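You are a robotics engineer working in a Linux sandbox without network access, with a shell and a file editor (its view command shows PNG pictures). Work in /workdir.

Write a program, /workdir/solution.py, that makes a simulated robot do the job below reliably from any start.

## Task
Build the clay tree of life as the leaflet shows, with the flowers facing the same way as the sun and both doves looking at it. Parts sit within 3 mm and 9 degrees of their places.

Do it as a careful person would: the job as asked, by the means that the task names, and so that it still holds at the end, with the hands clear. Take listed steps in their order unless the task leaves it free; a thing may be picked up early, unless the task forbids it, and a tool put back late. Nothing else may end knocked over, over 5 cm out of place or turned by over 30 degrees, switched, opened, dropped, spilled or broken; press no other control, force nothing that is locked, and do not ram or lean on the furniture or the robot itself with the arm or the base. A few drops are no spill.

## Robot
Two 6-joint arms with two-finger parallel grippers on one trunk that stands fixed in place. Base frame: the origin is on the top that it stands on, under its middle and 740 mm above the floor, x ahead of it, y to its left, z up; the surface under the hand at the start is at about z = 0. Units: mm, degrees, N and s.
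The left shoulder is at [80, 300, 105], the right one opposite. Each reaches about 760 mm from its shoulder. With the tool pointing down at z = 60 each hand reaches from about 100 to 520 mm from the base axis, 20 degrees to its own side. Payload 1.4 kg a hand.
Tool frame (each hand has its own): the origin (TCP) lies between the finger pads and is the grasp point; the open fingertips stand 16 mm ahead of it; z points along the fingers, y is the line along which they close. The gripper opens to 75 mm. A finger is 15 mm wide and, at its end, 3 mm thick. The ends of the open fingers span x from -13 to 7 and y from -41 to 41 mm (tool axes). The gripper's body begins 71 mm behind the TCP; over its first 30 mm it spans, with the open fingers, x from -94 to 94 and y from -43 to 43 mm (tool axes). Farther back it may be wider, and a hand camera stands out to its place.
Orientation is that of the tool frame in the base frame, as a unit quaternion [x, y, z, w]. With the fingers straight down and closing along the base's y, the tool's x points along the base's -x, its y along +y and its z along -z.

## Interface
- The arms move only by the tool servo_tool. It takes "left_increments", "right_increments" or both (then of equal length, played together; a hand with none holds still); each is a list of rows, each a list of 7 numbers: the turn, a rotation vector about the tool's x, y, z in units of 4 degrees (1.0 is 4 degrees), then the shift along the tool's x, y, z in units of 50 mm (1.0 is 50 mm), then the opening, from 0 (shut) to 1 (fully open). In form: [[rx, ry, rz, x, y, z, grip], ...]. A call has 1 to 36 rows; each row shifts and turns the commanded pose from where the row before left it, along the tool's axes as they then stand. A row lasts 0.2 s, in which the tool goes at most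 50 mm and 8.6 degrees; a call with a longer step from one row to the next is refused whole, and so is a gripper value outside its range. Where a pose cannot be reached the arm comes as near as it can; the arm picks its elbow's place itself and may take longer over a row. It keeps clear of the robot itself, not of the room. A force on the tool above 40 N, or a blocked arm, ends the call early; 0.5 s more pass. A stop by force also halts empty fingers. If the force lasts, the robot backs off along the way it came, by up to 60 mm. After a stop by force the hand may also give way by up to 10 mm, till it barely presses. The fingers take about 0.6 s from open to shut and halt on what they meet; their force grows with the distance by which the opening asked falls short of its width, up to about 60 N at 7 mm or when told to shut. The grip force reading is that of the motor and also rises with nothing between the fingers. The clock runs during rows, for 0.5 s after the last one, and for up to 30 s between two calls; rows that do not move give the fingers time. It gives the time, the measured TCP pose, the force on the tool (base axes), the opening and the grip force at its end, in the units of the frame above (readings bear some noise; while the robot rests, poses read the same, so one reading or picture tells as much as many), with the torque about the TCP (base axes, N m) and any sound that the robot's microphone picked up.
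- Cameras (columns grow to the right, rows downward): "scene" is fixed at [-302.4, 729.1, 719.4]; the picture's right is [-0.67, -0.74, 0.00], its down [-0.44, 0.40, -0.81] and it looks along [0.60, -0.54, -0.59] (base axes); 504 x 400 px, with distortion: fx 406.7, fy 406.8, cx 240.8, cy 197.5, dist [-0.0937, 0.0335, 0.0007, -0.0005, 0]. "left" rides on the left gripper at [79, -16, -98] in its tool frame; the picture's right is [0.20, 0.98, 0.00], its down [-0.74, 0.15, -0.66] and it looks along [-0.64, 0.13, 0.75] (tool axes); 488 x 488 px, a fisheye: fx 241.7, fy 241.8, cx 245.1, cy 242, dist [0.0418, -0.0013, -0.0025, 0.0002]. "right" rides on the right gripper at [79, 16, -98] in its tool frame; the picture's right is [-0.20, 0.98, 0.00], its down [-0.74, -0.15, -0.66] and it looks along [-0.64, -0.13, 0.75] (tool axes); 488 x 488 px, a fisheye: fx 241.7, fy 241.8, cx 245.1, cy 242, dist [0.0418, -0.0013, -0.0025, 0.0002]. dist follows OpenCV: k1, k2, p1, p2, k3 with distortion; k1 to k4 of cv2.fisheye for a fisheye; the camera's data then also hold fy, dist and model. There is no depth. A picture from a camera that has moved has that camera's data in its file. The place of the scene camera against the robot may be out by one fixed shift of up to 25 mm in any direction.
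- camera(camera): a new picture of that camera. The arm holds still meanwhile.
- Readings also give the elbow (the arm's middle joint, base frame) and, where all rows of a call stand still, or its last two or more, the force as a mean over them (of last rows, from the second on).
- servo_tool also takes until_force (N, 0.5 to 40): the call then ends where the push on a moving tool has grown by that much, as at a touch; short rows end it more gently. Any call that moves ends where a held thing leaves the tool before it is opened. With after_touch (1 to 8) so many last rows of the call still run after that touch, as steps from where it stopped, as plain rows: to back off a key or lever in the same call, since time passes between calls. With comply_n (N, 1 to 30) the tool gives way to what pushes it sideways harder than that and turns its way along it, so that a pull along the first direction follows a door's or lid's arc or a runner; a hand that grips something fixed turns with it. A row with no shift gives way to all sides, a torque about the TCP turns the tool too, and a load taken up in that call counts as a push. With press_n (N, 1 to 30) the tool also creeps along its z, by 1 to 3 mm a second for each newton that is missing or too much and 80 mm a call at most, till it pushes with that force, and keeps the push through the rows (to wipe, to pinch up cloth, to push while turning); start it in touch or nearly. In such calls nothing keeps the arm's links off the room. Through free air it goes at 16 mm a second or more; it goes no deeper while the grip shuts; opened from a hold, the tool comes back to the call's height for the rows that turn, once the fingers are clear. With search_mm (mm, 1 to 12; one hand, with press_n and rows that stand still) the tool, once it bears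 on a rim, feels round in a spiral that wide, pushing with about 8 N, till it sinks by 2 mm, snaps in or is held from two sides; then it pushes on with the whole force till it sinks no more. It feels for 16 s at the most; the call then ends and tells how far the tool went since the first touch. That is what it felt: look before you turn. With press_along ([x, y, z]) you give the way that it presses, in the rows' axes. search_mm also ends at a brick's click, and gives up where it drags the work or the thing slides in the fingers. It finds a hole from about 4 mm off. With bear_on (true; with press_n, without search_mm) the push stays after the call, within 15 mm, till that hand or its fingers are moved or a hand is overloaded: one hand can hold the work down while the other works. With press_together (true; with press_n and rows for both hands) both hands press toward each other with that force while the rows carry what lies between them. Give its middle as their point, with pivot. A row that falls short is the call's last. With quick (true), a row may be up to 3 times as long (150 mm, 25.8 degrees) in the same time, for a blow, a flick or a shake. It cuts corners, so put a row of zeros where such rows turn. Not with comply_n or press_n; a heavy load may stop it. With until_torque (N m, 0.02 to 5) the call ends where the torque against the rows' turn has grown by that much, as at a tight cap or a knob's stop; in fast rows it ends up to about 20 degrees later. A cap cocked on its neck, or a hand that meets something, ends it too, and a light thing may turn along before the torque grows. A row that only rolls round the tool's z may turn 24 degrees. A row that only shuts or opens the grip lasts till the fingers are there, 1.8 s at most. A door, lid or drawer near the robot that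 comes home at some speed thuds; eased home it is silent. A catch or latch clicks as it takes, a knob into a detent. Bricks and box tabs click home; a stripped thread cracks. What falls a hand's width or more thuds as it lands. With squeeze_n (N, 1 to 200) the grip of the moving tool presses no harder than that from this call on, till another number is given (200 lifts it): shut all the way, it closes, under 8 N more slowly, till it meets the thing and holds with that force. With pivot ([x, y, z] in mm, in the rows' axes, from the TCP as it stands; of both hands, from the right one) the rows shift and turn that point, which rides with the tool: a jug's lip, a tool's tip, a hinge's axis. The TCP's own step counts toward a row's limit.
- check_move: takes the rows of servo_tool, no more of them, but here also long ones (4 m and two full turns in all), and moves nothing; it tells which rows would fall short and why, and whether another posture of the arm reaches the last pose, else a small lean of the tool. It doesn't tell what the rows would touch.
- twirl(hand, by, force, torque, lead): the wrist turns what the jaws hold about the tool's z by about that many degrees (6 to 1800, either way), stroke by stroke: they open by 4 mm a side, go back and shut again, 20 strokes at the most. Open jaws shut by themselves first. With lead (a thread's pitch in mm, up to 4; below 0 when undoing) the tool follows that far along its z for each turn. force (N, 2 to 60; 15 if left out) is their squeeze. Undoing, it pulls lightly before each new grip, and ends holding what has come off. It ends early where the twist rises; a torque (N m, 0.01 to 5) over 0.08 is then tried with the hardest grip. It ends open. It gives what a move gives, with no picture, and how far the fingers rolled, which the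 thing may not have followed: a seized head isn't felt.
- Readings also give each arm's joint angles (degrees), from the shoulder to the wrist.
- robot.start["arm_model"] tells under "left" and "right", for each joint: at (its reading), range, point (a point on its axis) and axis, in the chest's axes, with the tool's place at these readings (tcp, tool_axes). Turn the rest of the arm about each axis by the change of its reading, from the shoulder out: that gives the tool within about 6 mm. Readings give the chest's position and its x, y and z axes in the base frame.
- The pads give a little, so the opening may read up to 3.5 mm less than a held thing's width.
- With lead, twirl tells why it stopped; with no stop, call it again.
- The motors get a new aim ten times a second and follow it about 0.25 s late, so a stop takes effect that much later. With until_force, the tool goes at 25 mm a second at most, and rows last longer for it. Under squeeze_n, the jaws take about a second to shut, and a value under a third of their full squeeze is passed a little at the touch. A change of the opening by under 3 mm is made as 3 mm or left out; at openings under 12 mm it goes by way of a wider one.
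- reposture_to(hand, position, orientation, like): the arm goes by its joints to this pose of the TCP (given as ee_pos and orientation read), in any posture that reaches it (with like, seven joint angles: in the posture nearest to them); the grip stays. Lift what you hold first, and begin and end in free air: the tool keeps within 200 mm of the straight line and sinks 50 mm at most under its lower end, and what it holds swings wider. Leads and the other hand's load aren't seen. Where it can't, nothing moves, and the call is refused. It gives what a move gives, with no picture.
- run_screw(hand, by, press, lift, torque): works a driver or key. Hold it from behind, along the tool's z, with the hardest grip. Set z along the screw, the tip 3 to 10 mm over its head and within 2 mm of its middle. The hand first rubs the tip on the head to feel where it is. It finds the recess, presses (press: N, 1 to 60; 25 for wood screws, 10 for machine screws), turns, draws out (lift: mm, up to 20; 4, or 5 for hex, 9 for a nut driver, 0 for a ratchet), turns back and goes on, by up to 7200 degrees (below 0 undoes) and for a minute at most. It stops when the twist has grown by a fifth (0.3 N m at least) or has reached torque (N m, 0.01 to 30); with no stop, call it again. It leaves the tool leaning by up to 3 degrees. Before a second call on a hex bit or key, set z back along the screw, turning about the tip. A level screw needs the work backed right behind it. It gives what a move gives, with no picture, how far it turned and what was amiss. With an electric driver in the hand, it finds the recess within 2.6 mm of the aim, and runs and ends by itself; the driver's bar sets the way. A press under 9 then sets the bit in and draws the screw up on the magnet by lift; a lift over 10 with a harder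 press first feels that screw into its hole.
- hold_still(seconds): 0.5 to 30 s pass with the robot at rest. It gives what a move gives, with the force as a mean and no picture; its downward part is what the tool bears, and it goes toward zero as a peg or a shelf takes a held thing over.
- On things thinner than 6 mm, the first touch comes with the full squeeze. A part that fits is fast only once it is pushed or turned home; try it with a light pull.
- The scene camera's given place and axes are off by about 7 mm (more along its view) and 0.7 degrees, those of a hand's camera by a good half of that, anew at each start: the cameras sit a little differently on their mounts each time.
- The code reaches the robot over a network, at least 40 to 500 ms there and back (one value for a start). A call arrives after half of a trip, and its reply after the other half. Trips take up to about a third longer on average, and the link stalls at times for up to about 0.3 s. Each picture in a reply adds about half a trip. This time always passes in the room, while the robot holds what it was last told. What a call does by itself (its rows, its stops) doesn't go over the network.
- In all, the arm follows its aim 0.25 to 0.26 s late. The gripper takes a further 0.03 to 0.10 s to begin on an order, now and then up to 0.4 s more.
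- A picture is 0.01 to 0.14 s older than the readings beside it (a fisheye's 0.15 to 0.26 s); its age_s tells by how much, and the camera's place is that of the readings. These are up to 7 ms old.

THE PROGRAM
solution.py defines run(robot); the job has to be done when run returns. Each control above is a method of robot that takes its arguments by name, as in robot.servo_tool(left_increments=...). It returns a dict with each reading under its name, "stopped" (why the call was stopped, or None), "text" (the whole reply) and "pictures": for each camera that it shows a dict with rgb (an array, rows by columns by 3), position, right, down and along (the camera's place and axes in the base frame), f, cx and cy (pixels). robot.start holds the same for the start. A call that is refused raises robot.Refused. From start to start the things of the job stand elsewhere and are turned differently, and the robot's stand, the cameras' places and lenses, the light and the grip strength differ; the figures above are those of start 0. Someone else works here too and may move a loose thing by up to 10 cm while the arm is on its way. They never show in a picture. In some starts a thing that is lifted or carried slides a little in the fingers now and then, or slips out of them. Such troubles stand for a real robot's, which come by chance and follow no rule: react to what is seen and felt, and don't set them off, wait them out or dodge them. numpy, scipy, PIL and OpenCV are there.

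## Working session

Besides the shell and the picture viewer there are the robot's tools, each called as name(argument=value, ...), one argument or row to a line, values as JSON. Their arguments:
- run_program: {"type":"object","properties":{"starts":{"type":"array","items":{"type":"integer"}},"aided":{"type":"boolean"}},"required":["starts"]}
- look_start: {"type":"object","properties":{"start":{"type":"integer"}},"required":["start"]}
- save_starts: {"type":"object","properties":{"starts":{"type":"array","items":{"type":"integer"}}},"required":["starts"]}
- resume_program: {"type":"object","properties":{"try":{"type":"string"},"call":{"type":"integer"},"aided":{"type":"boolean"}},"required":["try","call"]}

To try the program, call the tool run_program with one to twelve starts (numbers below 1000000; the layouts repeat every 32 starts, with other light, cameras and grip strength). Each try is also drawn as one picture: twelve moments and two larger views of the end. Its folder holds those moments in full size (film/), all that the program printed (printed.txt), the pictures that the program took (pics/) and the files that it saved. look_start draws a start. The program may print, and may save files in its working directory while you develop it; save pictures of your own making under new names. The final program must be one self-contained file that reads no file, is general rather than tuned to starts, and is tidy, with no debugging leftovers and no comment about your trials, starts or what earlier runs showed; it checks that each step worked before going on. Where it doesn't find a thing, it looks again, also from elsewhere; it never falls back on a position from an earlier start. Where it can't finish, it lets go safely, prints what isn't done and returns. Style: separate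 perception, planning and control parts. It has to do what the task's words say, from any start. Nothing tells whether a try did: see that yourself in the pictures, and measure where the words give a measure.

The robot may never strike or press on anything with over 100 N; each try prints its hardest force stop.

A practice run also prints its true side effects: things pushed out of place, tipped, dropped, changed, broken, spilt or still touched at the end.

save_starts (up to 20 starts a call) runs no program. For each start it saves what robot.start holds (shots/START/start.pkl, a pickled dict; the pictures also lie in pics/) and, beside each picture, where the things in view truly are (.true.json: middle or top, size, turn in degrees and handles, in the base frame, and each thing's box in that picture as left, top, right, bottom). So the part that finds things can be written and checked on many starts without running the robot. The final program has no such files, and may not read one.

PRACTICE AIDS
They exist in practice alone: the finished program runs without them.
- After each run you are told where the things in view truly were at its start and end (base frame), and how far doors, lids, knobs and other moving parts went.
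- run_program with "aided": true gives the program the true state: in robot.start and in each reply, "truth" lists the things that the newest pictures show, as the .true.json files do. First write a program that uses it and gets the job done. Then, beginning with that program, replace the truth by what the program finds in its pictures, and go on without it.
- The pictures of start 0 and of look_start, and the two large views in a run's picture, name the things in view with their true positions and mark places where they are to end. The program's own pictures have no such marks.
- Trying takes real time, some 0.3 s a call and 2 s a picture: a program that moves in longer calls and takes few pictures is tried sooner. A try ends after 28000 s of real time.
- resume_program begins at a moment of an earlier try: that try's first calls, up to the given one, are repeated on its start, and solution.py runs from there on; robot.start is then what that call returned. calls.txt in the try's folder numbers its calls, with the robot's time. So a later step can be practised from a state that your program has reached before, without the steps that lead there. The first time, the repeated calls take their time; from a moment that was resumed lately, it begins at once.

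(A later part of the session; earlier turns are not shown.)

```bash
cd /workdir && cat src/d_belief.py
```

```text
class Kinematics:
    """One arm's joints; angles in radians, stiffness in N m per radian."""
    STIFFNESS = np.array([300, 330, 330, 20, 12, 10])
    LEAST_BEND = np.radians(22)

    def __init__(self, start, side):
        model, chest = start['arm_model'][side], np.array(start['chest position'])
        self.used = np.flatnonzero(np.linalg.norm(model['axis'], axis=1) > 0.5)
        self.at, self.limits = np.radians(model['at'])[self.used], np.radians(model['range'])[self.used]
        self.points, self.axes = np.array(model['point'])[self.used] + chest, unit(np.array(model['axis'])[self.used])
        self.tool = pose(model['tcp'] + chest, Rotation.from_matrix(np.array(model['tool_axes']).T).as_matrix())
        wrist = self.points[5] + self.axes[5] * ((self.points[4] - self.points[5]) @ self.axes[5])
        self.wrist = transform(inverse(self.tool), wrist)
        self.home = self._angles(self.tool)
        corners = [self._in_plane(p - self.points[0], self.home[0]) for p in (*self.points[1:4], wrist)]
        self.shoulder, self.links = corners[0], np.diff(corners)
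        self.limits[2, 0] = self.at[2] + np.angle(self.links[1] / self.links[0]) + self.LEAST_BEND
        self.senses = np.sign([self.axes[0, 2], np.cross(self.axes[4], self.tool[:3, 2]) @ self.axes[1],
                               -self.axes[5] @ self.tool[:3, 2]])

    @staticmethod
    def _in_plane(vector, bearing):
        return complex(vector[0] * np.cos(bearing) + vector[1] * np.sin(bearing), vector[2])

    def _angles(self, tool):
        """The arm's bearing, and the tool's dip in the arm's plane, its swing out of it and its roll."""
        x, y, _ = transform(tool, self.wrist) - self.points[0]
        bearing = np.arctan2(y, x)
        side = np.array([-np.sin(bearing), np.cos(bearing), 0]) @ tool[:3, :3]
        return np.array([bearing, np.angle(self._in_plane(tool[:3, 2], bearing)),
                         np.arcsin(np.clip(side[2], -1, 1)), np.arctan2(side[1], side[0])])

    def solve(self, tool):
        """Joint angles for a pose, and their least distance to a limit in degrees (below 0: out of reach)."""
        angles = self._angles(tool)
        bearing, dip, swing, roll = wrap(angles - self.home, 2 * np.pi)
        span = (self._in_plane(transform(tool, self.wrist) - self.points[0], angles[0])
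                - self.links[2] * np.exp(1j * dip) - self.shoulder)
        upper, lower = np.abs(self.links[:2])
        cosine = (abs(span) ** 2 + upper ** 2 - lower ** 2) / (2 * upper * abs(span))
        elbow = upper * np.exp(1j * (np.angle(span) + np.arccos(np.clip(cosine, -1, 1))))
        first, second = -np.angle(elbow / self.links[0]), -np.angle((span - elbow) / self.links[1])
        joints = self.at + [self.senses[0] * bearing, first, second - first, -dip - second,
                            self.senses[1] * swing, self.senses[2] * roll]
        margin = np.degrees(np.minimum(joints - self.limits[:, 0], self.limits[:, 1] - joints)).min()
        return joints, min(margin, (upper + lower - abs(span) - 10) / 3)

    def place(self, joints):
        """The tool's pose, and a point on each joint's axis with that axis."""
        moved, points, axes = np.eye(4), [], []
        for point, axis, angle in zip(self.points, self.axes, joints - self.at):
            points.append(transform(moved, point))
            axes.append(moved[:3, :3] @ axis)
            about = rotation(axis * angle)
            moved = moved @ pose(point - about @ point, about)
        return moved @ self.tool, np.array(points), np.array(axes)

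    def within_limits(self, joints, margin=0.03):
        return np.clip(joints, self.limits[:, 0] + margin, self.limits[:, 1] - margin)

    def nearest(self, tool, margin):
        """Joint angles that bring the tool's point to its place, with the tool leaning if it has to."""
        wanted = self.solve(tool)[0]
        joints = self.within_limits(wanted, margin)
        if np.allclose(joints, wanted):
            return joints
        return least_squares(lambda angles: twist_between(self.place(angles)[0], tool) * np.repeat([1, 40], 3), joints,
                             bounds=(self.limits[:, 0] + 0.99 * margin, self.limits[:, 1] - 0.99 * margin), ftol=1e-3).x

    def loaded(self, tool, point, force):
        """The command under which the soft joints push with a force at a point of the tool, without bending."""
        joints = self.solve(tool)[0]
        plain, points, axes = self.place(joints)
        torques = np.cross(axes, transform(tool, point) - points) @ force / 1000
        return self.place(self.within_limits(joints + torques / self.STIFFNESS, 0.004))[0] @ inverse(plain) @ tool


class ArmError:
    """Where a tool truly is, given its reading.

    The unknowns are the joints' zeros (6), their sag per N m (6), the arm's
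    footing (6), and what is left over in the present posture (6).
    """
    LEFT_OVER = spread(0.5, 0.15)
    PRIOR = np.r_[np.radians([2.0] * 6 + [0.6] * 6) ** 2, np.diag(spread((6, 4, 3), 0.4)), np.diag(LEFT_OVER)]

    @staticmethod
    def correct(arm, reading, values):
        """The true pose, and the twists in the base frame that the unknowns give it."""
        joints = arm.solve(reading)[0]
        plain, points, axes = arm.place(joints)
        weights = [(12, 1, points[1:3].mean(0)), (10, 2, points[2:4].mean(0)), (5, 3, points[4]),
                   (7, 5, transform(plain, (-44, 0, -110)))]
        torques = sum(np.sum(np.cross(at - points, (0, 0, -newtons / 1000)) * axes, 1) * (np.arange(6) <= last)
                      for newtons, last, at in weights)
        bent, points, axes = arm.place(joints + values[:6] + values[6:12] * torques)
        footing = pose(arm.points[0])
        true = nudge(nudge(footing, values[12:18]) @ inverse(footing) @ bent @ inverse(plain) @ reading, values[18:])
        turns = np.c_[np.cross(points, axes), axes].T
        return true, np.c_[turns, turns * torques, adjoint(footing), adjoint(true)]


class Belief:
    """A Kalman filter over the arms' errors, the cameras' mounts and the parts' poses.

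    Every frame but the hands' hangs on a parent: a hand, another part, or the table (None).
    """

    def __init__(self, arms, mounts):
        self.arms, self.cov, self.slots = arms, np.zeros((0, 0)), {}
        self.errors, self.readings, self.local, self.parent, self.kind = {}, {}, {}, {}, {}
        self._frames = {}
        for side in arms:
            self.errors[side] = np.zeros(len(ArmError.PRIOR))
            self._restart(side, np.diag(ArmError.PRIOR))
            self.put(side + ' camera', None, side, mounts[side], spread((3, 3, 4), 0.4))

    def copy(self):
        twin = copy.copy(self)
        twin.__dict__.update({name: value.copy() for name, value in vars(self).items()})
        return twin

    def _restart(self, name, cov):
        if name not in self.slots:
            self.slots[name] = slice(len(self.cov), len(self.cov) + len(cov))
            self.cov = np.pad(self.cov, (0, len(cov)))
        slot = self.slots[name]
        self.cov[slot], self.cov[:, slot] = 0, 0
        self.cov[slot, slot] = cov
        self._frames = {}

    def put(self, name, kind, parent, local, cov):
        """Adds a frame or hangs it up anew."""
        self.parent[name], self.local[name] = parent, local
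        if kind:
            self.kind[name] = kind
        self._restart(name, cov)

    def loosen(self, name, cov):
        slot = self.slots[name]
        slot = slice(slot.stop - 6, slot.stop)
        self.cov[slot, slot] += cov

    def read(self, side, reading):
        """Takes a new reading; what was left over in the old posture fades with the way gone."""
        if side in self.readings:
            mm, degrees = gap_between(self.readings[side], reading)
            kept = np.exp(-mm / 60 - degrees / 20 - 0.1 * (mm > 0.4))
            slot = slice(self.slots[side].stop - 6, self.slots[side].stop)
            self.cov[slot] *= kept
            self.cov[:, slot] *= kept
            self.cov[slot, slot] += (1 - kept ** 2) * ArmError.LEFT_OVER
            self.errors[side] = self.errors[side] * np.r_[np.ones(18), np.full(6, kept)]
        self.readings[side] = reading
        self._frames = {}

    def reading_for(self, side, tool):
        """The reading at which the tool truly has this pose."""
        reading = tool
        for _ in range(3):
            reading = reading @ inverse(ArmError.correct(self.arms[side], reading, self.errors[side])[0]) @ tool
        return reading

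    def _frame(self, name):
        if name not in self._frames:
            at, slopes = np.eye(4), np.zeros((6, len(self.cov)))
            if name in self.arms:
                at, slopes[:, self.slots[name]] = ArmError.correct(self.arms[name], self.readings[name],
                                                                   self.errors[name])
            elif name is not None:
                above, inherited = self._frame(self.parent[name])
                at, slopes = above @ self.local[name], inherited.copy()
                slopes[:, self.slots[name]] = adjoint(at)
            self._frames[name] = at, slopes
        return self._frames[name]

    def pose(self, name):
        return self._frame(name)[0]

    def relative(self, name, base):
        """A frame's pose in another, that pose's covariance, and its slopes to the unknowns."""
        (at, slopes), (base_at, base_slopes) = self._frame(name), self._frame(base)
        slopes = adjoint(inverse(at)) @ (slopes - base_slopes)
        return inverse(base_at) @ at, slopes @ self.cov @ slopes.T, slopes

    def _flaws(self, name, base, local):
        """What is wrong with any fit, above all of a held part. A part's size tells little of its distance."""
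        if name not in self.kind:
            return spread(0.12, 0.3)
        kind, ray = self.kind[name], np.zeros(6)
        factor = 3 if self.parent[name] in self.arms else 1
        if self.parent.get(base) in self.arms:
            ray[:3] = (inverse(local)[:3, 3] - kind.middle) / kind.girth * 0.3 * factor
        about_middle = adjoint(shift(*kind.middle))
        return about_middle @ spread(0.12, np.degrees(0.2 * factor / kind.radius)) @ about_middle.T + np.outer(ray, ray)

    def _weigh(self, name, base, fit):
        expected, cov, slopes = self.relative(name, base)
        flaws = self._flaws(name, base, expected)
        inverted = np.linalg.inv(np.eye(6) + fit.information @ (cov + flaws))
        drive = inverted @ (fit.information @ twist_between(expected, fit.local) + fit.pull)
        return slopes, drive, inverted @ fit.information, drive @ (cov + flaws) @ drive

    def surprise(self, name, base, fit):
        return self._weigh(name, base, fit)[3]

    def fuse(self, name, base, fit):
        slopes, drive, gain, _ = self._weigh(name, base, fit)
        lever = self.cov @ slopes.T
        step = lever @ drive
        self.cov = self.cov - lever @ gain @ lever.T
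        self.cov = (self.cov + self.cov.T) / 2
        for other, slot in self.slots.items():
            if other in self.arms:
                self.errors[other] = self.errors[other] + step[slot]
            else:
                self.local[other] = nudge(self.local[other], step[slot])
        self._frames = {}

    def touch(self, name, base, height):
        """Takes in that a part's tip rests on a level face of another, at this height in that one's frame."""
        local, tip = self.relative(name, base)[0], np.array([0, 0, self.kind[name].tip])
        slopes = np.r_[local[2, :3], np.cross(tip, local[2, :3])] / 0.3
        miss = height - transform(local, tip)[2]
        if abs(miss) > 2:
            self.loosen(name, self.jolt(name))
        self.fuse(name, base, Fit(local, np.outer(slopes, slopes), slopes * miss / 0.3, 1, 1))

    def tip_doubt(self, name):
        """The deviation of a held part's tip, in mm."""
        to_tip = adjoint(shift(z=-self.kind[name].tip))[:3]
        return np.sqrt(np.trace(to_tip @ self.relative(name, self.parent[name])[1] @ to_tip.T))

    def forget(self, name):
        del self.kind[name]

    def take(self, side, name, grip):
        """Hangs a part on the hand that has just shut on it; the pads centre it and may turn it a little."""
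        local = self.relative(name, side)[0]
        x, _, z = transform(local, grip.point)
        axis = local[:3, 0 if grip.contact == 'flat' else 2]
        wanted = {'flat': axis * (0, 1, 0), 'line': axis * (1, 0, 1), 'point': axis}[grip.contact]
        local = pose((x, 0, z), rotation(np.cross(axis, unit(wanted))) @ local[:3, :3]) @ shift(*-np.array(grip.point))
        angles = {'flat': (0.4, 0.8, 0.4), 'line': (0.8, 0.8, 0.8), 'point': (1.2, 1.2, 1.2)}[grip.contact]
        from_pads = adjoint(inverse(local) @ shift(x, 0, z))
        self.put(name, None, side, local, from_pads @ spread((0.8, 0.3, 0.8), angles) @ from_pads.T)

    def held_by(self, side):
        return next((name for name in self.kind if self.parent[name] == side), None)

    def only(self, kind_name):
        return next((name for name, kind in self.kind.items() if kind.name == kind_name), None)

    def borne_by(self, base):
        """The parts that have been set on a part, and those on them."""
        return [part for name in self.kind if self.parent[name] == base for part in [name] + self.borne_by(name)]

    def rivals(self, kind, at):
        """The parts that claim much of the same space as one of this kind at this pose, or the other way round."""
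        def share(points, other):
            return np.mean(cKDTree(other).query(points, distance_upper_bound=3)[0] < 3)

        own = transform(at, kind.cloud)
        clouds = {name: transform(self.pose(name), other.cloud) for name, other in self.kind.items()}
        return [name for name, cloud in clouds.items() if share(*sorted((own, cloud), key=len)) > 0.1]

    def laid_out(self, kind=None):
        """The parts that still stand by themselves."""
        return [name for name, own in self.kind.items() if self.parent[name] is None and kind in (None, own)]

    def mesh(self, name):
        return self.kind[name].standing if self.parent[name] is None else self.kind[name].loose

    def jolt(self, name):
        """The covariance of a small sudden move of a part."""
        parent = self.parent[name]
        if parent is None:
            level = adjoint(pose(axes=self.local[name][:3, :3].T))
            return level @ spread((4, 4, 0.3), (0.3, 0.3, 4)) @ level.T
        if parent not in self.arms:
            return spread((0.5, 0.5, 4), 3)
        from_pads = adjoint(inverse(self.local[name]) @ shift(z=6))
        sinking = np.r_[4 * self.pose(parent)[2, :3] * (1, 0, 1), 0, 0, 0]
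        return from_pads @ (spread((1.5, 0.4, 1.5), (1.2, 2.5, 1.2)) + np.outer(sinking, sinking)) @ from_pads.T


class Eyes:
    """Brings the belief into line with pictures."""

    def __init__(self, belief):
        self.belief = belief
        self.cast = {side: np.zeros(3) for side in belief.arms}
        self.votes, self.fits, self.imprints = {}, {}, {}
        self.hidden, self.upset = [], False
        self.picture = self.side = self.width = None

    def draw(self, belief, extra=()):
        """Draws the hand, the parts in view and maybe further items, which come last."""
        self.picture.pose = belief.pose(self.side + ' camera')
        names, items = [self.side], [(hand_mesh(round(self.width * 2) / 2), belief.pose(self.side))]
        for name, kind in belief.kind.items():
            middle = transform(inverse(self.picture.pose) @ belief.pose(name), kind.middle)
            distance = np.linalg.norm(middle)
            off_axis = np.arccos(middle[2] / distance) - np.arcsin(min(kind.radius / distance, 1))
            if off_axis < 1.1 and distance < 330 + 2 * kind.radius:
                names.append(name)
                items.append((belief.mesh(name), belief.pose(name)))
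        return names, Drawing(self.picture, items + list(extra))

    def absorb(self, side, data, width, focus=()):
        """Fits all parts in view. Returns those that should show but don't."""
        self.picture, self.side, self.width = Picture(data, self.cast[side]), side, width
        camera, trial, held = side + ' camera', self.belief.copy(), self.belief.held_by(side)
        names, drawing = self.draw(trial)
        areas = {name: drawing.area(index) for index, name in enumerate(names)}
        order = sorted(names, key=lambda name: (name != side, name != held, -areas[name]))
        seen, jolts, absent, self.hidden = [], {}, [], []
        for name in order:
            sighting = Sighting(drawing, names.index(name))
            if not sighting.usable or areas[name] < 80 or (name == side and not 20 < width):
                self.hidden.append(name)
                continue
            fit, jolt = self._fit_held(trial, name, sighting) if name == held else self._fit(trial, name, sighting, focus)
            if jolt is not None:
                jolts[name] = jolt
                trial.loosen(name, jolt)
            if convincing(fit) and trial.surprise(name, camera, fit) < 25:
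                trial.fuse(name, camera, fit)
                seen.append(name)
            elif name != side and (fit.paint < 0.55 or fit.edges < 0.25) and areas[name] > 150:
                absent.append(name)
            if name != side:
                self.votes[name] += int(name in seen and fit.edges > trial.kind[name].key.edges - 0.1) - (name in absent)
        self._commit(trial, seen, jolts)
        if held and (held in seen or held not in jolts):
            self.memorise(held)
        return absent

    def memorise(self, name):
        """Notes how the part between the fingers looks in the last picture."""
        names, drawing = self.draw(self.belief)
        self.imprints[name] = Imprint(self.picture, drawing.item == names.index(name))

    def _fit(self, belief, name, sighting, focus):
        """Fits an item where it is expected, or a standing part nearby. Gives the fit and the jolt that it implies."""
        expected, cov, _ = belief.relative(name, self.side + ' camera')
        fit = sighting.fit(expected, cov)
        odd = belief.surprise(name, self.side + ' camera', fit) > 25
        if name in belief.laid_out() and (odd or fit.edges < (0.8 if name in focus else 0.45)):
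            other = sighting.fit(expected, cov + belief.jolt(name))
            if convincing(other) and other.edges > 0.5 and merit(other) > merit(fit) + (-0.03 if odd else 0.12):
                return other, belief.jolt(name)
        return fit, None

    def _fit_held(self, belief, name, sighting):
        """Likewise for the held part, which is taken to have slid only where its imprint says so."""
        expected, cov, _ = belief.relative(name, self.side + ' camera')
        middle = transform(expected, sighting.points.mean(0))
        rays = pixel_slopes(self.picture, np.array([middle, middle]), np.eye(2))
        moved, alike = self.imprints[name].compare(self.picture, unit(rays @ -self.picture.pose[2, :3]))
        start = pose(np.linalg.pinv(rays) @ moved) @ expected
        jolt = belief.jolt(name) * min(moved @ moved / 36, 1)
        fit = sighting.refine(expected, cov + jolt, start, (5, 3, 2) if sighting.doubt(start, cov + jolt) > 0.8 else (3, 2))
        if alike < 0.35:
            other = sighting.fit(expected, cov + belief.jolt(name))
            if convincing(other) and merit(other) > merit(fit) + 0.12:
                return other, belief.jolt(name)
        return fit, jolt if moved.any() else None

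    def _commit(self, trial, seen, jolts):
        """Draws the parts where the first round found them, and fuses the finer fits."""
        belief, camera = self.belief, self.side + ' camera'
        for name in belief.kind:
            belief.loosen(name, jolts.get(name, 1e-4 * belief.jolt(name)))
        names, drawing = self.draw(trial)
        self.fits, tints = {}, [np.zeros((30, 3))]
        for name in (name for name in seen if name in names):
            sighting = Sighting(drawing, names.index(name))
            if sighting.usable:
                fit = self.fits[name] = sighting.refine(*belief.relative(name, camera)[:2], sighting.drawn, (2, 2))
                belief.fuse(name, camera, fit)
                tints.append(sighting.tints(fit.local))
        self.cast[self.side] = self.cast[self.side] + 0.5 * np.median(np.vstack(tints), 0)

    def _spots(self, kind, taken, middle, reach):
        """Places on the table where a kind's paint stands out."""
        steps = np.arange(-reach, reach + 1, 2.0)
        grid = np.stack(np.meshgrid(steps + middle[0], steps + middle[1], [kind.rest + kind.key.height]), -1)[:, :, 0]
        pixels = self.picture.project(grid)
        paint = self.picture.paint_map(kind.key.paint) ** 2 * ~taken
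        flat = (self.picture.look_up(paint, pixels) * self.picture.inside(pixels)).astype(np.float32)
        size = kind.key.radius / 2
        peaks = cv2.GaussianBlur(flat, (0, 0), 0.6 * size) - cv2.GaussianBlur(flat, (0, 0), 2 * size)
        highest = cv2.dilate(peaks, np.ones((int(4 * size) | 1,) * 2))
        rows, columns = np.nonzero((peaks >= highest) & (peaks > 0.07))
        best = np.argsort(-peaks[rows, columns])[:6]
        return grid[rows[best], columns[best], :2]

    def _turns(self, kind, spot, tilt):
        """The likeliest poses of a part near a spot, by its paints."""
        mesh = kind.standing
        points, quads = mesh.sample(260, mesh.areas ** 0.8 * (mesh.paint != HOLE) * (mesh.normals[:, 2] > -0.5))
        offsets = kind.key.radius * np.array([-0.5, -0.25, 0, 0.25, 0.5])
        if tilt:
            yaws = np.arange(90, 450 if kind.period else 270, 9)
        elif kind.name == 'foot':
            yaws = np.arange(-45, 45, 6)
        else:
            yaws = np.arange(-90, kind.period - 90, 9) if kind.period > 90 else [0]
        stance = shift(z=kind.rest + kind.key.height) @ turn(y=tilt) @ shift(z=-kind.key.height)
        poses = np.array([shift(spot[0] + x, spot[1] + y) @ turn(z=yaw) @ stance
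                          for yaw, x, y in product(yaws, offsets, offsets)])
        placings = inverse(self.picture.pose) @ poses
        eyes = -np.einsum('nij,ni->nj', placings[:, :3, :3], placings[:, :3, 3])
        weights = np.maximum(unit(eyes) @ mesh.normals[quads].T, 0)
        scores = paint_scores(self.picture, placings, points, mesh.paint[quads], 2.0)
        scores = np.sum((scores - 0.3) * weights, 1) / weights.sum(1).mean()
        by_yaw = scores.reshape(len(yaws), -1)
        first = np.argmax(by_yaw.max(1))
        second = np.argmax(by_yaw.max(1) - 9 * (np.abs(wrap(np.array(yaws) - yaws[first], 180)) < 25))
        return [poses[k * by_yaw.shape[1] + by_yaw[k].argmax()] for k in {first, second} if by_yaw[k].max() > 0.03]

    def find(self, name, kind, middle, reach):
        """Looks for a part on the table that the belief doesn't explain yet, and enters it."""
        others, camera = self.belief.copy(), self.side + ' camera'
        load = [(others.mesh(part), others.relative(part, name)[0]) for part in others.borne_by(name)]
        for part in [name] + others.borne_by(name):
            others.kind.pop(part, None)
        taken = cv2.dilate((self.draw(others)[1].item >= 0).astype(np.uint8), np.ones((5, 5))) > 0
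        best, tilts = None, [0, kind.fall.angle] if self.upset and kind.fall else [0]
        for spot in self._spots(kind, taken, middle, reach):
            for guess in (guess for tilt in tilts for guess in self._turns(kind, spot, tilt)):
                fit, trial = self._try_pose(others, name, kind, guess, load)
                if fit and fit.edges > kind.key.edges and fit.paint > 0.65 and (not best or merit(fit) > merit(best[0])):
                    rivals = others.rivals(kind, trial.pose(name))
                    if all(others.kind[rival].radius < kind.radius for rival in rivals):
                        best = fit, trial
            if best:
                break
        if not best:
            return False
        found = best[1].pose(name)
        if not self.astray(kind):
            found = shift(*found[:2, 3], kind.rest) @ turn(z=heading(found))
        self.belief.put(name, kind, None, found, self.unplaced(kind, found))
        self.belief.fuse(name, camera, best[0])
        self.fits[name] = best[0]
        self.votes[name] = 0
        return True

    def astray(self, kind):
        """Once something has fallen, the parts that stand free may be off their board, or askew."""
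        return self.upset and kind.rest == BOUGH_BOARD

    def unplaced(self, kind, at):
        """The covariance of a find before its fit."""
        height, tilt = (7, 8) if self.astray(kind) else (0.4, 0.4)
        level = adjoint(pose(axes=at[:3, :3].T))
        return (level @ spread((30, 30, height), 0) @ level.T
                + spread(0, (tilt, tilt, 15 if kind.period > 90 or kind.name == 'foot' else 0.1)))

    def _try_pose(self, others, name, kind, guess, load):
        camera, fit = self.side + ' camera', None
        trial = others.copy()
        trial.put(name, None, None, guess, self.unplaced(kind, guess))
        expected, cov, _ = trial.relative(name, camera)
        local = expected
        for stage in range(2):
            at = others.pose(camera) @ local
            drawing = self.draw(others, [(mesh, at @ on) for mesh, on in load] + [(kind.standing, at)])[1]
            sighting = Sighting(drawing, len(drawing.items) - 1)
            if not sighting.usable or len(sighting.contour.points) < 30:
                return None, None
            if stage == 0:
                local = sighting.search(local, spread((3, 3, 1), (1, 1, 5)))
            fit = sighting.refine(expected, cov, local, (3, 2, 2) if stage else (5, 4, 3))
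            local = fit.local
            if fit.paint < 0.5:
                return None, None
        if trial.surprise(name, camera, fit) > 20:
            return None, None
        trial.fuse(name, camera, fit)
        return fit, trial

    def wanted(self, kind):
        """How many parts of a kind should still be standing on the table."""
        belief = self.belief
        return SUPPLY[kind.name] - sum(own is kind and belief.parent[name] is not None for name, own in belief.kind.items())

    def lacking(self, kind):
        return sum(self.votes[name] > 0 for name in self.belief.laid_out(kind)) < self.wanted(kind)

    def side_of(self, name):
        return 'left' if self.belief.pose(name)[1, 3] > 0 else 'right'

    def doubt(self, side):
        """Has the parts on one side of the table confirmed anew."""
        for name in self.belief.laid_out():
            if self.side_of(name) == side and not self.belief.borne_by(name):
                self.votes[name] = 0

    def unsure_sides(self):
        """The sides of the table on which a part may still have to be found or confirmed."""
        sides = set()
        for kind in filter(self.lacking, KINDS.values()):
            names = self.belief.laid_out(kind)
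            sides |= set(self.belief.arms if len(names) < self.wanted(kind) else map(self.side_of, names))
        return sides

    def discover(self):
        """Enters parts that haven't been seen before, and drops finds that don't bear out."""
        belief = self.belief
        for kind in (KINDS[name] for name in SUPPLY):
            for name in belief.laid_out(kind):
                rivals = belief.rivals(kind, belief.pose(name))
                doubtful = self.votes[name] < 0 or any(belief.kind[rival].radius > kind.radius for rival in rivals)
                if doubtful and not belief.borne_by(name):
                    belief.forget(name)
            for name in (f'{kind.name} {k + 1}' for k in range(2 * SUPPLY[kind.name] + 1)):
                if name not in belief.kind and not (self.lacking(kind)
                                                    and self.find(name, kind, belief.pose(self.side)[:2, 3], 240)):
                    break

    def keep_best(self):
        for kind in KINDS.values():
            ranked = sorted(self.belief.laid_out(kind), key=lambda name: (not self.belief.borne_by(name), -self.votes[name]))
            for name in ranked[self.wanted(kind):]:
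                self.belief.forget(name)

    def square_apples(self):
        """An apple's peg is hidden, but it stands square to the board like those of its neighbours."""
        belief = self.belief
        flat = [belief.pose(name) for name in belief.laid_out() if belief.kind[name].stem and belief.kind[name].period > 90]
        yaw = np.median([wrap(heading(at), 90) for at in flat] or [0])
        for name in belief.laid_out(KINDS['apple']):
            belief.put(name, None, None, pose(belief.pose(name)[:3, 3]) @ turn(z=yaw), spread((1, 1, 0.4), (0.4, 0.4, 0.1)))
```

```bash
cd /workdir && cat src/e_plan.py
```

```text
# ======================================================================
# Planning
# ======================================================================

TILT, OFFSET, SLIDE = 7.0, 2.0, 12.0

Place = namedtuple('Place', 'kind holder local depth')
Plan = namedtuple('Plan', 'side name grip hold spin score')


def leaflet():
    """The places in the leaflet's order. Of two like places, the far one comes first.

    A place's depth is how far its part goes down from the first touch to its seat.
    """
    def pair(kind, holder, x, y, z=SOCKET_SEAT):
        return [Place(kind, holder, shift(k * x if not y else x, k * y, z), KINDS[kind].stem) for k in (1, -1)]

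    def on_post(kind, z):
        return [Place(kind, 'foot', shift(z=FOOT_TOP + z), POST_TOP - FOOT_TOP - z)]

    doves = [Place('dove', 'crown', turn(z=yaw) @ shift(0, CROWN_ARM, SOCKET_SEAT), PEG) for yaw in (0, 180)]
    return (on_post('green bough', 0)
            + pair('apple', 'green bough', SHORT_ARM, 0) + pair('pink flower', 'green bough', 0, LONG_ARM)
            + pair('candle', 'green bough', 0, CUP_ARM, CUP_FLOOR)
            + on_post('bead', HUB) + on_post('teal bough', HUB + BEAD)
            + pair('yellow flower', 'teal bough', -TEAL_ARM[0], TEAL_ARM[1])
            + pair('blue flower', 'teal bough', TEAL_ARM[0], TEAL_ARM[1])
            + on_post('bead', 2 * HUB + BEAD) + on_post('crown', 2 * HUB + 2 * BEAD) + doves)


def home(kind, at):
    """The place on its board from which a part is taken."""
    return Place(kind.name, None, at, FIGURE_BOARD - kind.rest - kind.tip if kind.stem else 0.0)


def opening_for(grip):
    return min(round(grip.width + 15), 75)


def segment_distance(points, start, end):
    share = np.clip((points - start) @ (end - start) / np.sum((end - start) ** 2), 0, 1)
    return np.linalg.norm(points - start - share[:, None] * (end - start), axis=1)


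@lru_cache(None)
def hand_cloud(width):
    return np.vstack([Mesh(finger_skins(width)).cloud(3.5), Mesh(palm_skins(width)).cloud(7.0)])


class Room:
    """What one arm has to keep clear of; if it is `alone`, the other arm is taken to be at rest."""
    FAR, ARMS_APART = 25.0, 138.0

    def __init__(self, planner, side, without=None, alone=False):
        belief = planner.belief
        self.planner, self.belief, self.side, self.arm = planner, belief, side, belief.arms[side]
        clouds = [transform(belief.pose(name), kind.cloud) for name, kind in belief.kind.items()
                  if name != without and belief.parent[name] != side]
        self.parts = cKDTree(np.vstack(clouds + [np.zeros((1, 3))]))
        self.bodies, self.links = [(np.zeros(3), np.array([0, 0, 700.0]), 60)], []
        for other, arm in belief.arms.items():
            self.bodies.append((arm.points[0] * (1, 1, 0), arm.points[0] + (0, 0, 60), 48))
            if other != side:
                tool = planner.rest(other) if alone else belief.pose(other)
                points = arm.place(arm.solve(tool)[0])[1]
                self.links = list(zip(points[:4], [*points[1:4], tool[:3, 3]]))

    def clearance(self, tool, joints, cloud):
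        """The least distance from the arm, and from a cloud that rides on its tool, to anything else."""
        plain, links, _ = self.arm.place(joints)
        points, coarse = transform(tool, cloud), transform(tool, cloud[::4])
        forearm = np.vstack([np.linspace(links[2], links[3], 8), np.linspace(links[3], links[5], 4)])
        spine = np.vstack([forearm, np.linspace(links[5], transform(plain, (0, 0, 16)), 5)])
        shoulder = links[1] + 14 * unit(links[1] - links[2])
        to_upper_arm = segment_distance(transform(plain, cloud[::4]), shoulder, links[2])
        gaps = [self.parts.query(points, distance_upper_bound=self.FAR)[0].min(),
                self.parts.query(forearm, distance_upper_bound=self.FAR + 42)[0].min() - 42,
                self.planner.headroom(points[points[:, 2] < 60] if points[:, 2].min() < 60 else coarse, coarse),
                np.min(to_upper_arm - np.where(cloud[::4, 0] > 30, 44, 50))]
        for start, end, radius in self.bodies:
            gaps += [segment_distance(coarse, start, end).min() - radius,
                     segment_distance(forearm, start, end).min() - radius - 42]
        for start, end in self.links:
            gaps += [segment_distance(coarse, start, end).min() - 75,
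                     segment_distance(spine, start, end).min() - self.ARMS_APART]
        return min(self.FAR, *gaps)

    def in_sight(self, tool, point):
        """Whether the hand's camera would see a point past the other parts."""
        eye = (tool @ self.belief.local[self.side + ' camera'])[:3, 3]
        return self.parts.query(np.linspace(eye, point, 24), distance_upper_bound=6)[0].min() > 5


class Way:
    """A search for a clear way between two postures. Near its ends it may be as tight as they are."""
    LEVERS = np.array([430, 400, 350, 230, 200, 170])

    def __init__(self, room, cloud, first, last):
        self.room, self.arm, self.cloud, self.first, self.last = room, room.arm, cloud, first, last
        self.ends = [(self.arm.place(joints)[0][:3, 3], self._gap(joints)[1] - 2) for joints in (first, last)]

    def _gap(self, joints):
        reading = self.arm.place(joints)[0]
        tool = ArmError.correct(self.arm, reading, self.room.belief.errors[self.room.side])[0]
        return reading[:3, 3], self.room.clearance(tool, joints, self.cloud)

    def _free(self, joints, margin):
        point, gap = self._gap(joints)
        return gap >= min(margin, *(least + np.linalg.norm(point - end) / 10 for end, least in self.ends))

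    def _fill(self, *knots):
        """Joint angles in even steps from knot to knot."""
        path = []
        for start, end in zip(knots, knots[1:]):
            count = int(np.ceil(np.max(np.abs(end - start) * self.LEVERS) / 16))
            path += [start + (end - start) * (k + 1) / count for k in range(count)]
        return path or [knots[-1]]

    def through(self, knots, margin):
        """The path through these postures if it is clear, else None."""
        path = self._fill(*knots)
        order = np.argsort(np.arange(len(path)) % 4, kind='stable')
        return path if all(self._free(path[k], margin) for k in order) else None

    def explore(self, margin):
        """Grows trees of clear paths from both ends until they meet."""
        rng, trees = np.random.default_rng(0), ([[self.first]], [[self.last]])

        def grow(tree, aim, most):
            branch = min(tree, key=lambda branch: np.linalg.norm((branch[-1] - aim) * self.LEVERS))
            steps = list(takewhile(lambda joints: self._free(joints, margin), self._fill(branch[-1], aim)[:most]))
            tree += [branch + [joints] for joints in steps[::-3]]
            return branch + steps[-1:]

        for side in (0, 1) * 400:
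            aim = self.first + rng.random() * (self.last - self.first) + rng.normal(size=6) * 170 / self.LEVERS
            own = grow(trees[side], self.arm.within_limits(aim), 6)
            other = grow(trees[1 - side], own[-1], None)
            if np.allclose(own[-1], other[-1]):
                return self._shorten((own + other[-2::-1])[::1 - 2 * side], margin)
        return None

    def _shorten(self, knots, margin):
        kept, at = [knots[0]], 0
        while at < len(knots) - 1:
            at = next(k for k in range(len(knots) - 1, at, -1)
                      if k == at + 1 or self.through([knots[at], knots[k]], margin))
            kept.append(knots[at])
        return self._fill(*kept)


class Planner:
    """Chooses grips, leans, viewpoints and paths."""

    def __init__(self, belief):
        self.belief, self.boards, self.limits, self.shunned = belief, np.zeros((0, 4)), {}, []
        self.lens = {side: Mesh(lens_skins(belief.local[side + ' camera'])).cloud(3.5) for side in belief.arms}

    def note_table(self):
        """Boards lie under the parts that are laid out; what stands beyond the farthest ones is unknown."""
        belief = self.belief
        self.boards = np.array([(*belief.pose(name)[:2, 3], belief.kind[name].radius + 30, belief.kind[name].rest)
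                                for name in belief.laid_out()]).reshape(-1, 4)
        points = np.vstack([transform(belief.pose(name), belief.kind[name].sparse) for name in belief.kind])
        self.limits = {sign: points[sign * points[:, 1] > 0, 0].max(initial=400) + 10 for sign in (1, -1)}

    def headroom(self, low, coarse):
        on_board = np.linalg.norm(low[:, None, :2] - self.boards[:, :2], axis=2) < self.boards[:, 2]
        gap = np.min(low[:, 2] - np.max(on_board * self.boards[:, 3], 1, initial=0))
        for sign, limit in self.limits.items():
            beyond = coarse[sign * coarse[:, 1] > 120]
            gap = np.min(limit + 0.6 * beyond[:, 2] - beyond[:, 0], initial=gap)
        return gap

    def cloud(self, side, width, load=False):
        """The hand with its camera, and with what it holds, in the tool's frame. The heavy parts may slide far."""
        clouds = [hand_cloud(round(width)), self.lens[side]]
        held = self.belief.held_by(side)
        if load and held:
            at, kind = self.belief.local[held], self.belief.kind[held]
            clouds += [transform(at, kind.cloud), transform(at @ shift(z=0 if kind.stem else -SLIDE), kind.sparse)]
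        return np.vstack(clouds)

    def joints(self, side, tool):
        return self.belief.arms[side].solve(self.belief.reading_for(side, tool))

    def seat(self, place):
        return self.belief.pose(self.belief.only(place.holder)) @ place.local

    def ease(self, room, tool, cloud, rise):
        """Rates a pose and the way straight up from it, by joint margins and clearance: 0 (won't do) to 1."""
        if min(room.arm.solve(shift(z=z) @ tool)[1] for z in (0, rise)) < -8:
            return 0.0
        (low, margin), (high, high_margin) = (self.joints(room.side, shift(z=z) @ tool) for z in (0, rise))
        margin, gap = min(margin, high_margin), room.FAR
        for share in (0, 0.5, 1):
            if margin > 0 and gap > 3:
                gap = min(gap, room.clearance(shift(z=share * rise) @ tool, low + share * (high - low), cloud))
        troubles = sum(side == room.side and np.all(np.less(gap_between(bad, tool), (25, 13)))
                       for side, bad in self.shunned)
        return np.tanh(max(margin, 0) / 7) * np.tanh(max(gap - 3, 0) / 6) * 0.2 ** troubles

    def holds(self, kind, grips, side):
        """The ways of gripping a kind of part in which the open hand is clear of it."""
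        own = cKDTree(kind.cloud)
        for grip in grips:
            cloud = self.cloud(side, opening_for(grip))
            for pitch, yaw in product(grip.pitches, grip.yaws):
                hold = shift(*grip.point) @ tool_down(yaw, pitch) @ shift(2, 0, -grip.reach)
                if own.query(transform(hold, cloud), distance_upper_bound=4)[0].min() > 3.5:
                    yield grip, yaw, pitch, hold

    def shun(self, side, tool):
        """Notes a pose that has given trouble."""
        self.shunned.append((side, tool))

    def choose(self, place, names):
        """The best arm, part and grip for a place, or None."""
        kind, seat, plans = KINDS[place.kind], self.seat(place), []
        for side in self.belief.arms:
            rooms, placings = {name: Room(self, side, name, True) for name in names}, {}
            for (grip, yaw, pitch, hold), name in product(self.holds(kind, kind.grips, side), rooms):
                cloud, picking = self.cloud(side, opening_for(grip)), None
                way = np.linalg.norm(self.belief.pose(name)[:2, 3] - self.belief.arms[side].points[0, :2])
                for spin in range(-180, 180, kind.period or 15) if kind.period < 360 else [0]:
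                    key = grip.point, pitch, (yaw, spin) if kind.period > 90 else wrap(yaw + spin)
                    if key not in placings:
                        placings[key] = self.ease(rooms[name], seat @ turn(z=spin) @ hold, cloud, place.depth + 8)
                    if placings[key] and picking is None:
                        at = self.belief.pose(name)
                        picking = (self.ease(rooms[name], at @ hold, cloud, 40)
                                   * (1 if rooms[name].in_sight(at @ hold, transform(at, grip.point)) else 0.5))
                    if placings[key] and picking:
                        cost = abs(pitch - grip.best) / 60 + abs(spin) / {0: 1500, 90: 900}.get(kind.period, 150) + way / 2000
                        plans.append(Plan(side, name, grip, hold, spin, np.log(picking * placings[key]) - cost))
        return max(plans, key=lambda plan: plan.score, default=None)

    def _free_places(self, room, kind, lying):
        """Places on a part's board, each with its cost. One that leans a little rights itself when let go.

        A toppled part can also be laid down again with its bottom away from the robot, which makes it easy to take.
        """
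        turns = [(yaw, tilt, abs(tilt) / 20 + abs(wrap(yaw, kind.period or 1)) / 60)
                 for yaw, tilt in product(range(-180, 180, 30), (0, 20, -20) if lying else (0,))]
        for (x, y, _, top), (yaw, tilt, cost) in product(self.boards, turns + [(180, lying, 4)] * bool(lying)):
            at = shift(x, y) @ turn(z=yaw) @ turn(y=tilt)
            at[2, 3] = top - transform(at, kind.cloud)[:, 2].min()
            if top == kind.rest and room.parts.query(transform(at, kind.sparse), distance_upper_bound=20)[0].min() > 15:
                yield Place(kind.name, None, at, 0.0), cost

    def restore(self, name):
        """The best plan and place for standing a part up, or turning it handily, on its board; or None."""
        kind, at, options = self.belief.kind[name], self.belief.pose(name), []
        lying, grips = kind.fall if kind.fall and lean(at) > 45 else (0, kind.grips)
        for side in self.belief.arms:
            room = Room(self, side, name, True)
            places = list(self._free_places(room, kind, lying))
            for grip, _, _, hold in self.holds(kind, grips, side):
                cloud = self.cloud(side, opening_for(grip))
                picking = self.ease(room, at @ hold, cloud, 40)
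                for place, cost in places if picking else ():
                    placing = self.ease(room, place.local @ hold, cloud, 20)
                    if placing:
                        options.append((Plan(side, name, grip, hold, 0, np.log(picking * placing) - cost), place))
        return max(options, key=lambda option: option[0].score, default=None)

    def poised(self, place, spin, height, offset=(0, 0), tilt=(0, 0)):
        """A part's pose with its tip at a height above the first touch, set off sideways and leaning."""
        tip = KINDS[place.kind].tip
        return (self.seat(place) @ shift(*offset, tip + place.depth + height) @ turn(-tilt[1], tilt[0])
                @ turn(z=spin) @ shift(z=-tip))

    def corners(self, side, place, spin, width):
        """The directions of the hole's corners toward which the held part may lean, the easiest first."""
        room, cloud = Room(self, side), self.cloud(side, width)
        hold = inverse(self.belief.local[self.belief.held_by(side)])
        corners = unit(list(product((1, -1), repeat=2)))
        ease = np.array([self.ease(room, self.poised(place, spin, -3, 5 * corner, TILT * corner) @ hold, cloud, 12)
                         for corner in corners])
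        return [corners[k] for k in np.argsort(-ease) if ease[k] >= 0.5 * ease.max()]

    def _within_reach(self, side, tool, slack):
        return self.belief.arms[side].nearest(self.belief.reading_for(side, tool), slack)

    def _arches(self, side, goal, slack):
        """Postures by which to go up, over and down to a pose, the lowest first."""
        arm, start = self.belief.arms[side], self.belief.pose(side)
        lowest = min(start[2, 3], goal[2, 3])
        for rise, out in sorted(product(range(0, 260, 25), (0, 50, 100, -50)), key=lambda p: p[0] + 0.7 * abs(p[1])):
            up, down = ([self._within_reach(side, shift(z=np.clip(lowest + rise - end[2, 3], 0, most)) @ end, slack)
                         for most in (30, None)] for end in (start, goal))
            middle = arm.place((up[1] + down[1]) / 2)[0]
            middle[:2, 3] += out * unit(middle[:2, 3] - arm.points[0, :2])
            yield *up, arm.within_limits(arm.solve(middle)[0], slack), *down[::-1]

    def route(self, side, goal, width, slack):
        """Readings along a clear way to a pose, with some slack to the joints' limits; None if there is none."""
        arm = self.belief.arms[side]
        first, last = arm.solve(self.belief.readings[side])[0], self._within_reach(side, goal, slack)
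        way = Way(Room(self, side), self.cloud(side, width, load=True), first, last)
        arches = (way.through([first, *arch, last], margin) for margin in (14, 8) for arch in self._arches(side, goal, slack))
        path = next(filter(None, arches), None) or way.explore(10) or way.explore(5)
        return path and [arm.place(joints)[0] for joints in path]

    def lookouts(self, side):
        """Poses from which an arm's camera sweeps its side of the table."""
        sign, shoulder = (1 if side == 'left' else -1), self.belief.arms[side].points[0]
        sweep = {'left': ((0, 280), (45, 250), (15, 220), (-35, 240)), 'right': ((0, 280), (0, 210), (-25, 220), (-35, 310))}
        more = ((-10, 350), (-45, 270), (25, 310), (-62, 260), (60, 300), (-10, 200))
        return [shift(*shoulder[:2], 215) @ turn(z=sign * bearing) @ shift(reach) @ tool_down(0, 14)
                for bearing, reach in sweep[side] + more]

    def is_clear(self, side, tool, room=None):
        """Whether a pose is in reach and well away from everything, however far the fingers are open."""
        if self.belief.arms[side].solve(tool)[1] < -12:
            return False
        joints = self._within_reach(side, tool, 0.03)
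        cloud = np.vstack([self.cloud(side, 75, load=True), hand_cloud(20)])
        return (room or Room(self, side)).clearance(tool, joints, cloud) > 22

    def rest(self, side):
        """Where an idle arm waits."""
        shoulder = self.belief.arms[side].points[0]
        return shift(*shoulder[:2], 200) @ turn(z=35 * np.sign(shoulder[1])) @ shift(340) @ tool_down(0, 18)

    def viewpoints(self, side, point, count):
        """Poses from which a point shows clear of the fingers: well apart, and the handiest first."""
        room, mount, options, chosen = Room(self, side), self.belief.local[side + ' camera'], [], []
        for yaw, pitch, distance, ahead in product(range(-150, 180, 30), range(0, 60, 15), (200, 260, 320), (0.45, 0.8)):
            tool = tool_down(yaw, pitch)
            tool[:3, 3] = point - tool[:3, :3] @ transform(mount, distance * unit([0, -ahead, 1]))
            options.append((np.dot(gap_between(self.belief.pose(side), tool), (1, 2)) + 1.5 * distance, tool))
        for _, tool in sorted(options, key=lambda option: option[0]):
            if (len(chosen) < count and all(gap_between(tool, other)[0] > 50 for other in chosen)
                    and self.joints(side, tool)[1] > 2 and self.is_clear(side, tool, room)):
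                chosen.append(tool)
        return chosen
```

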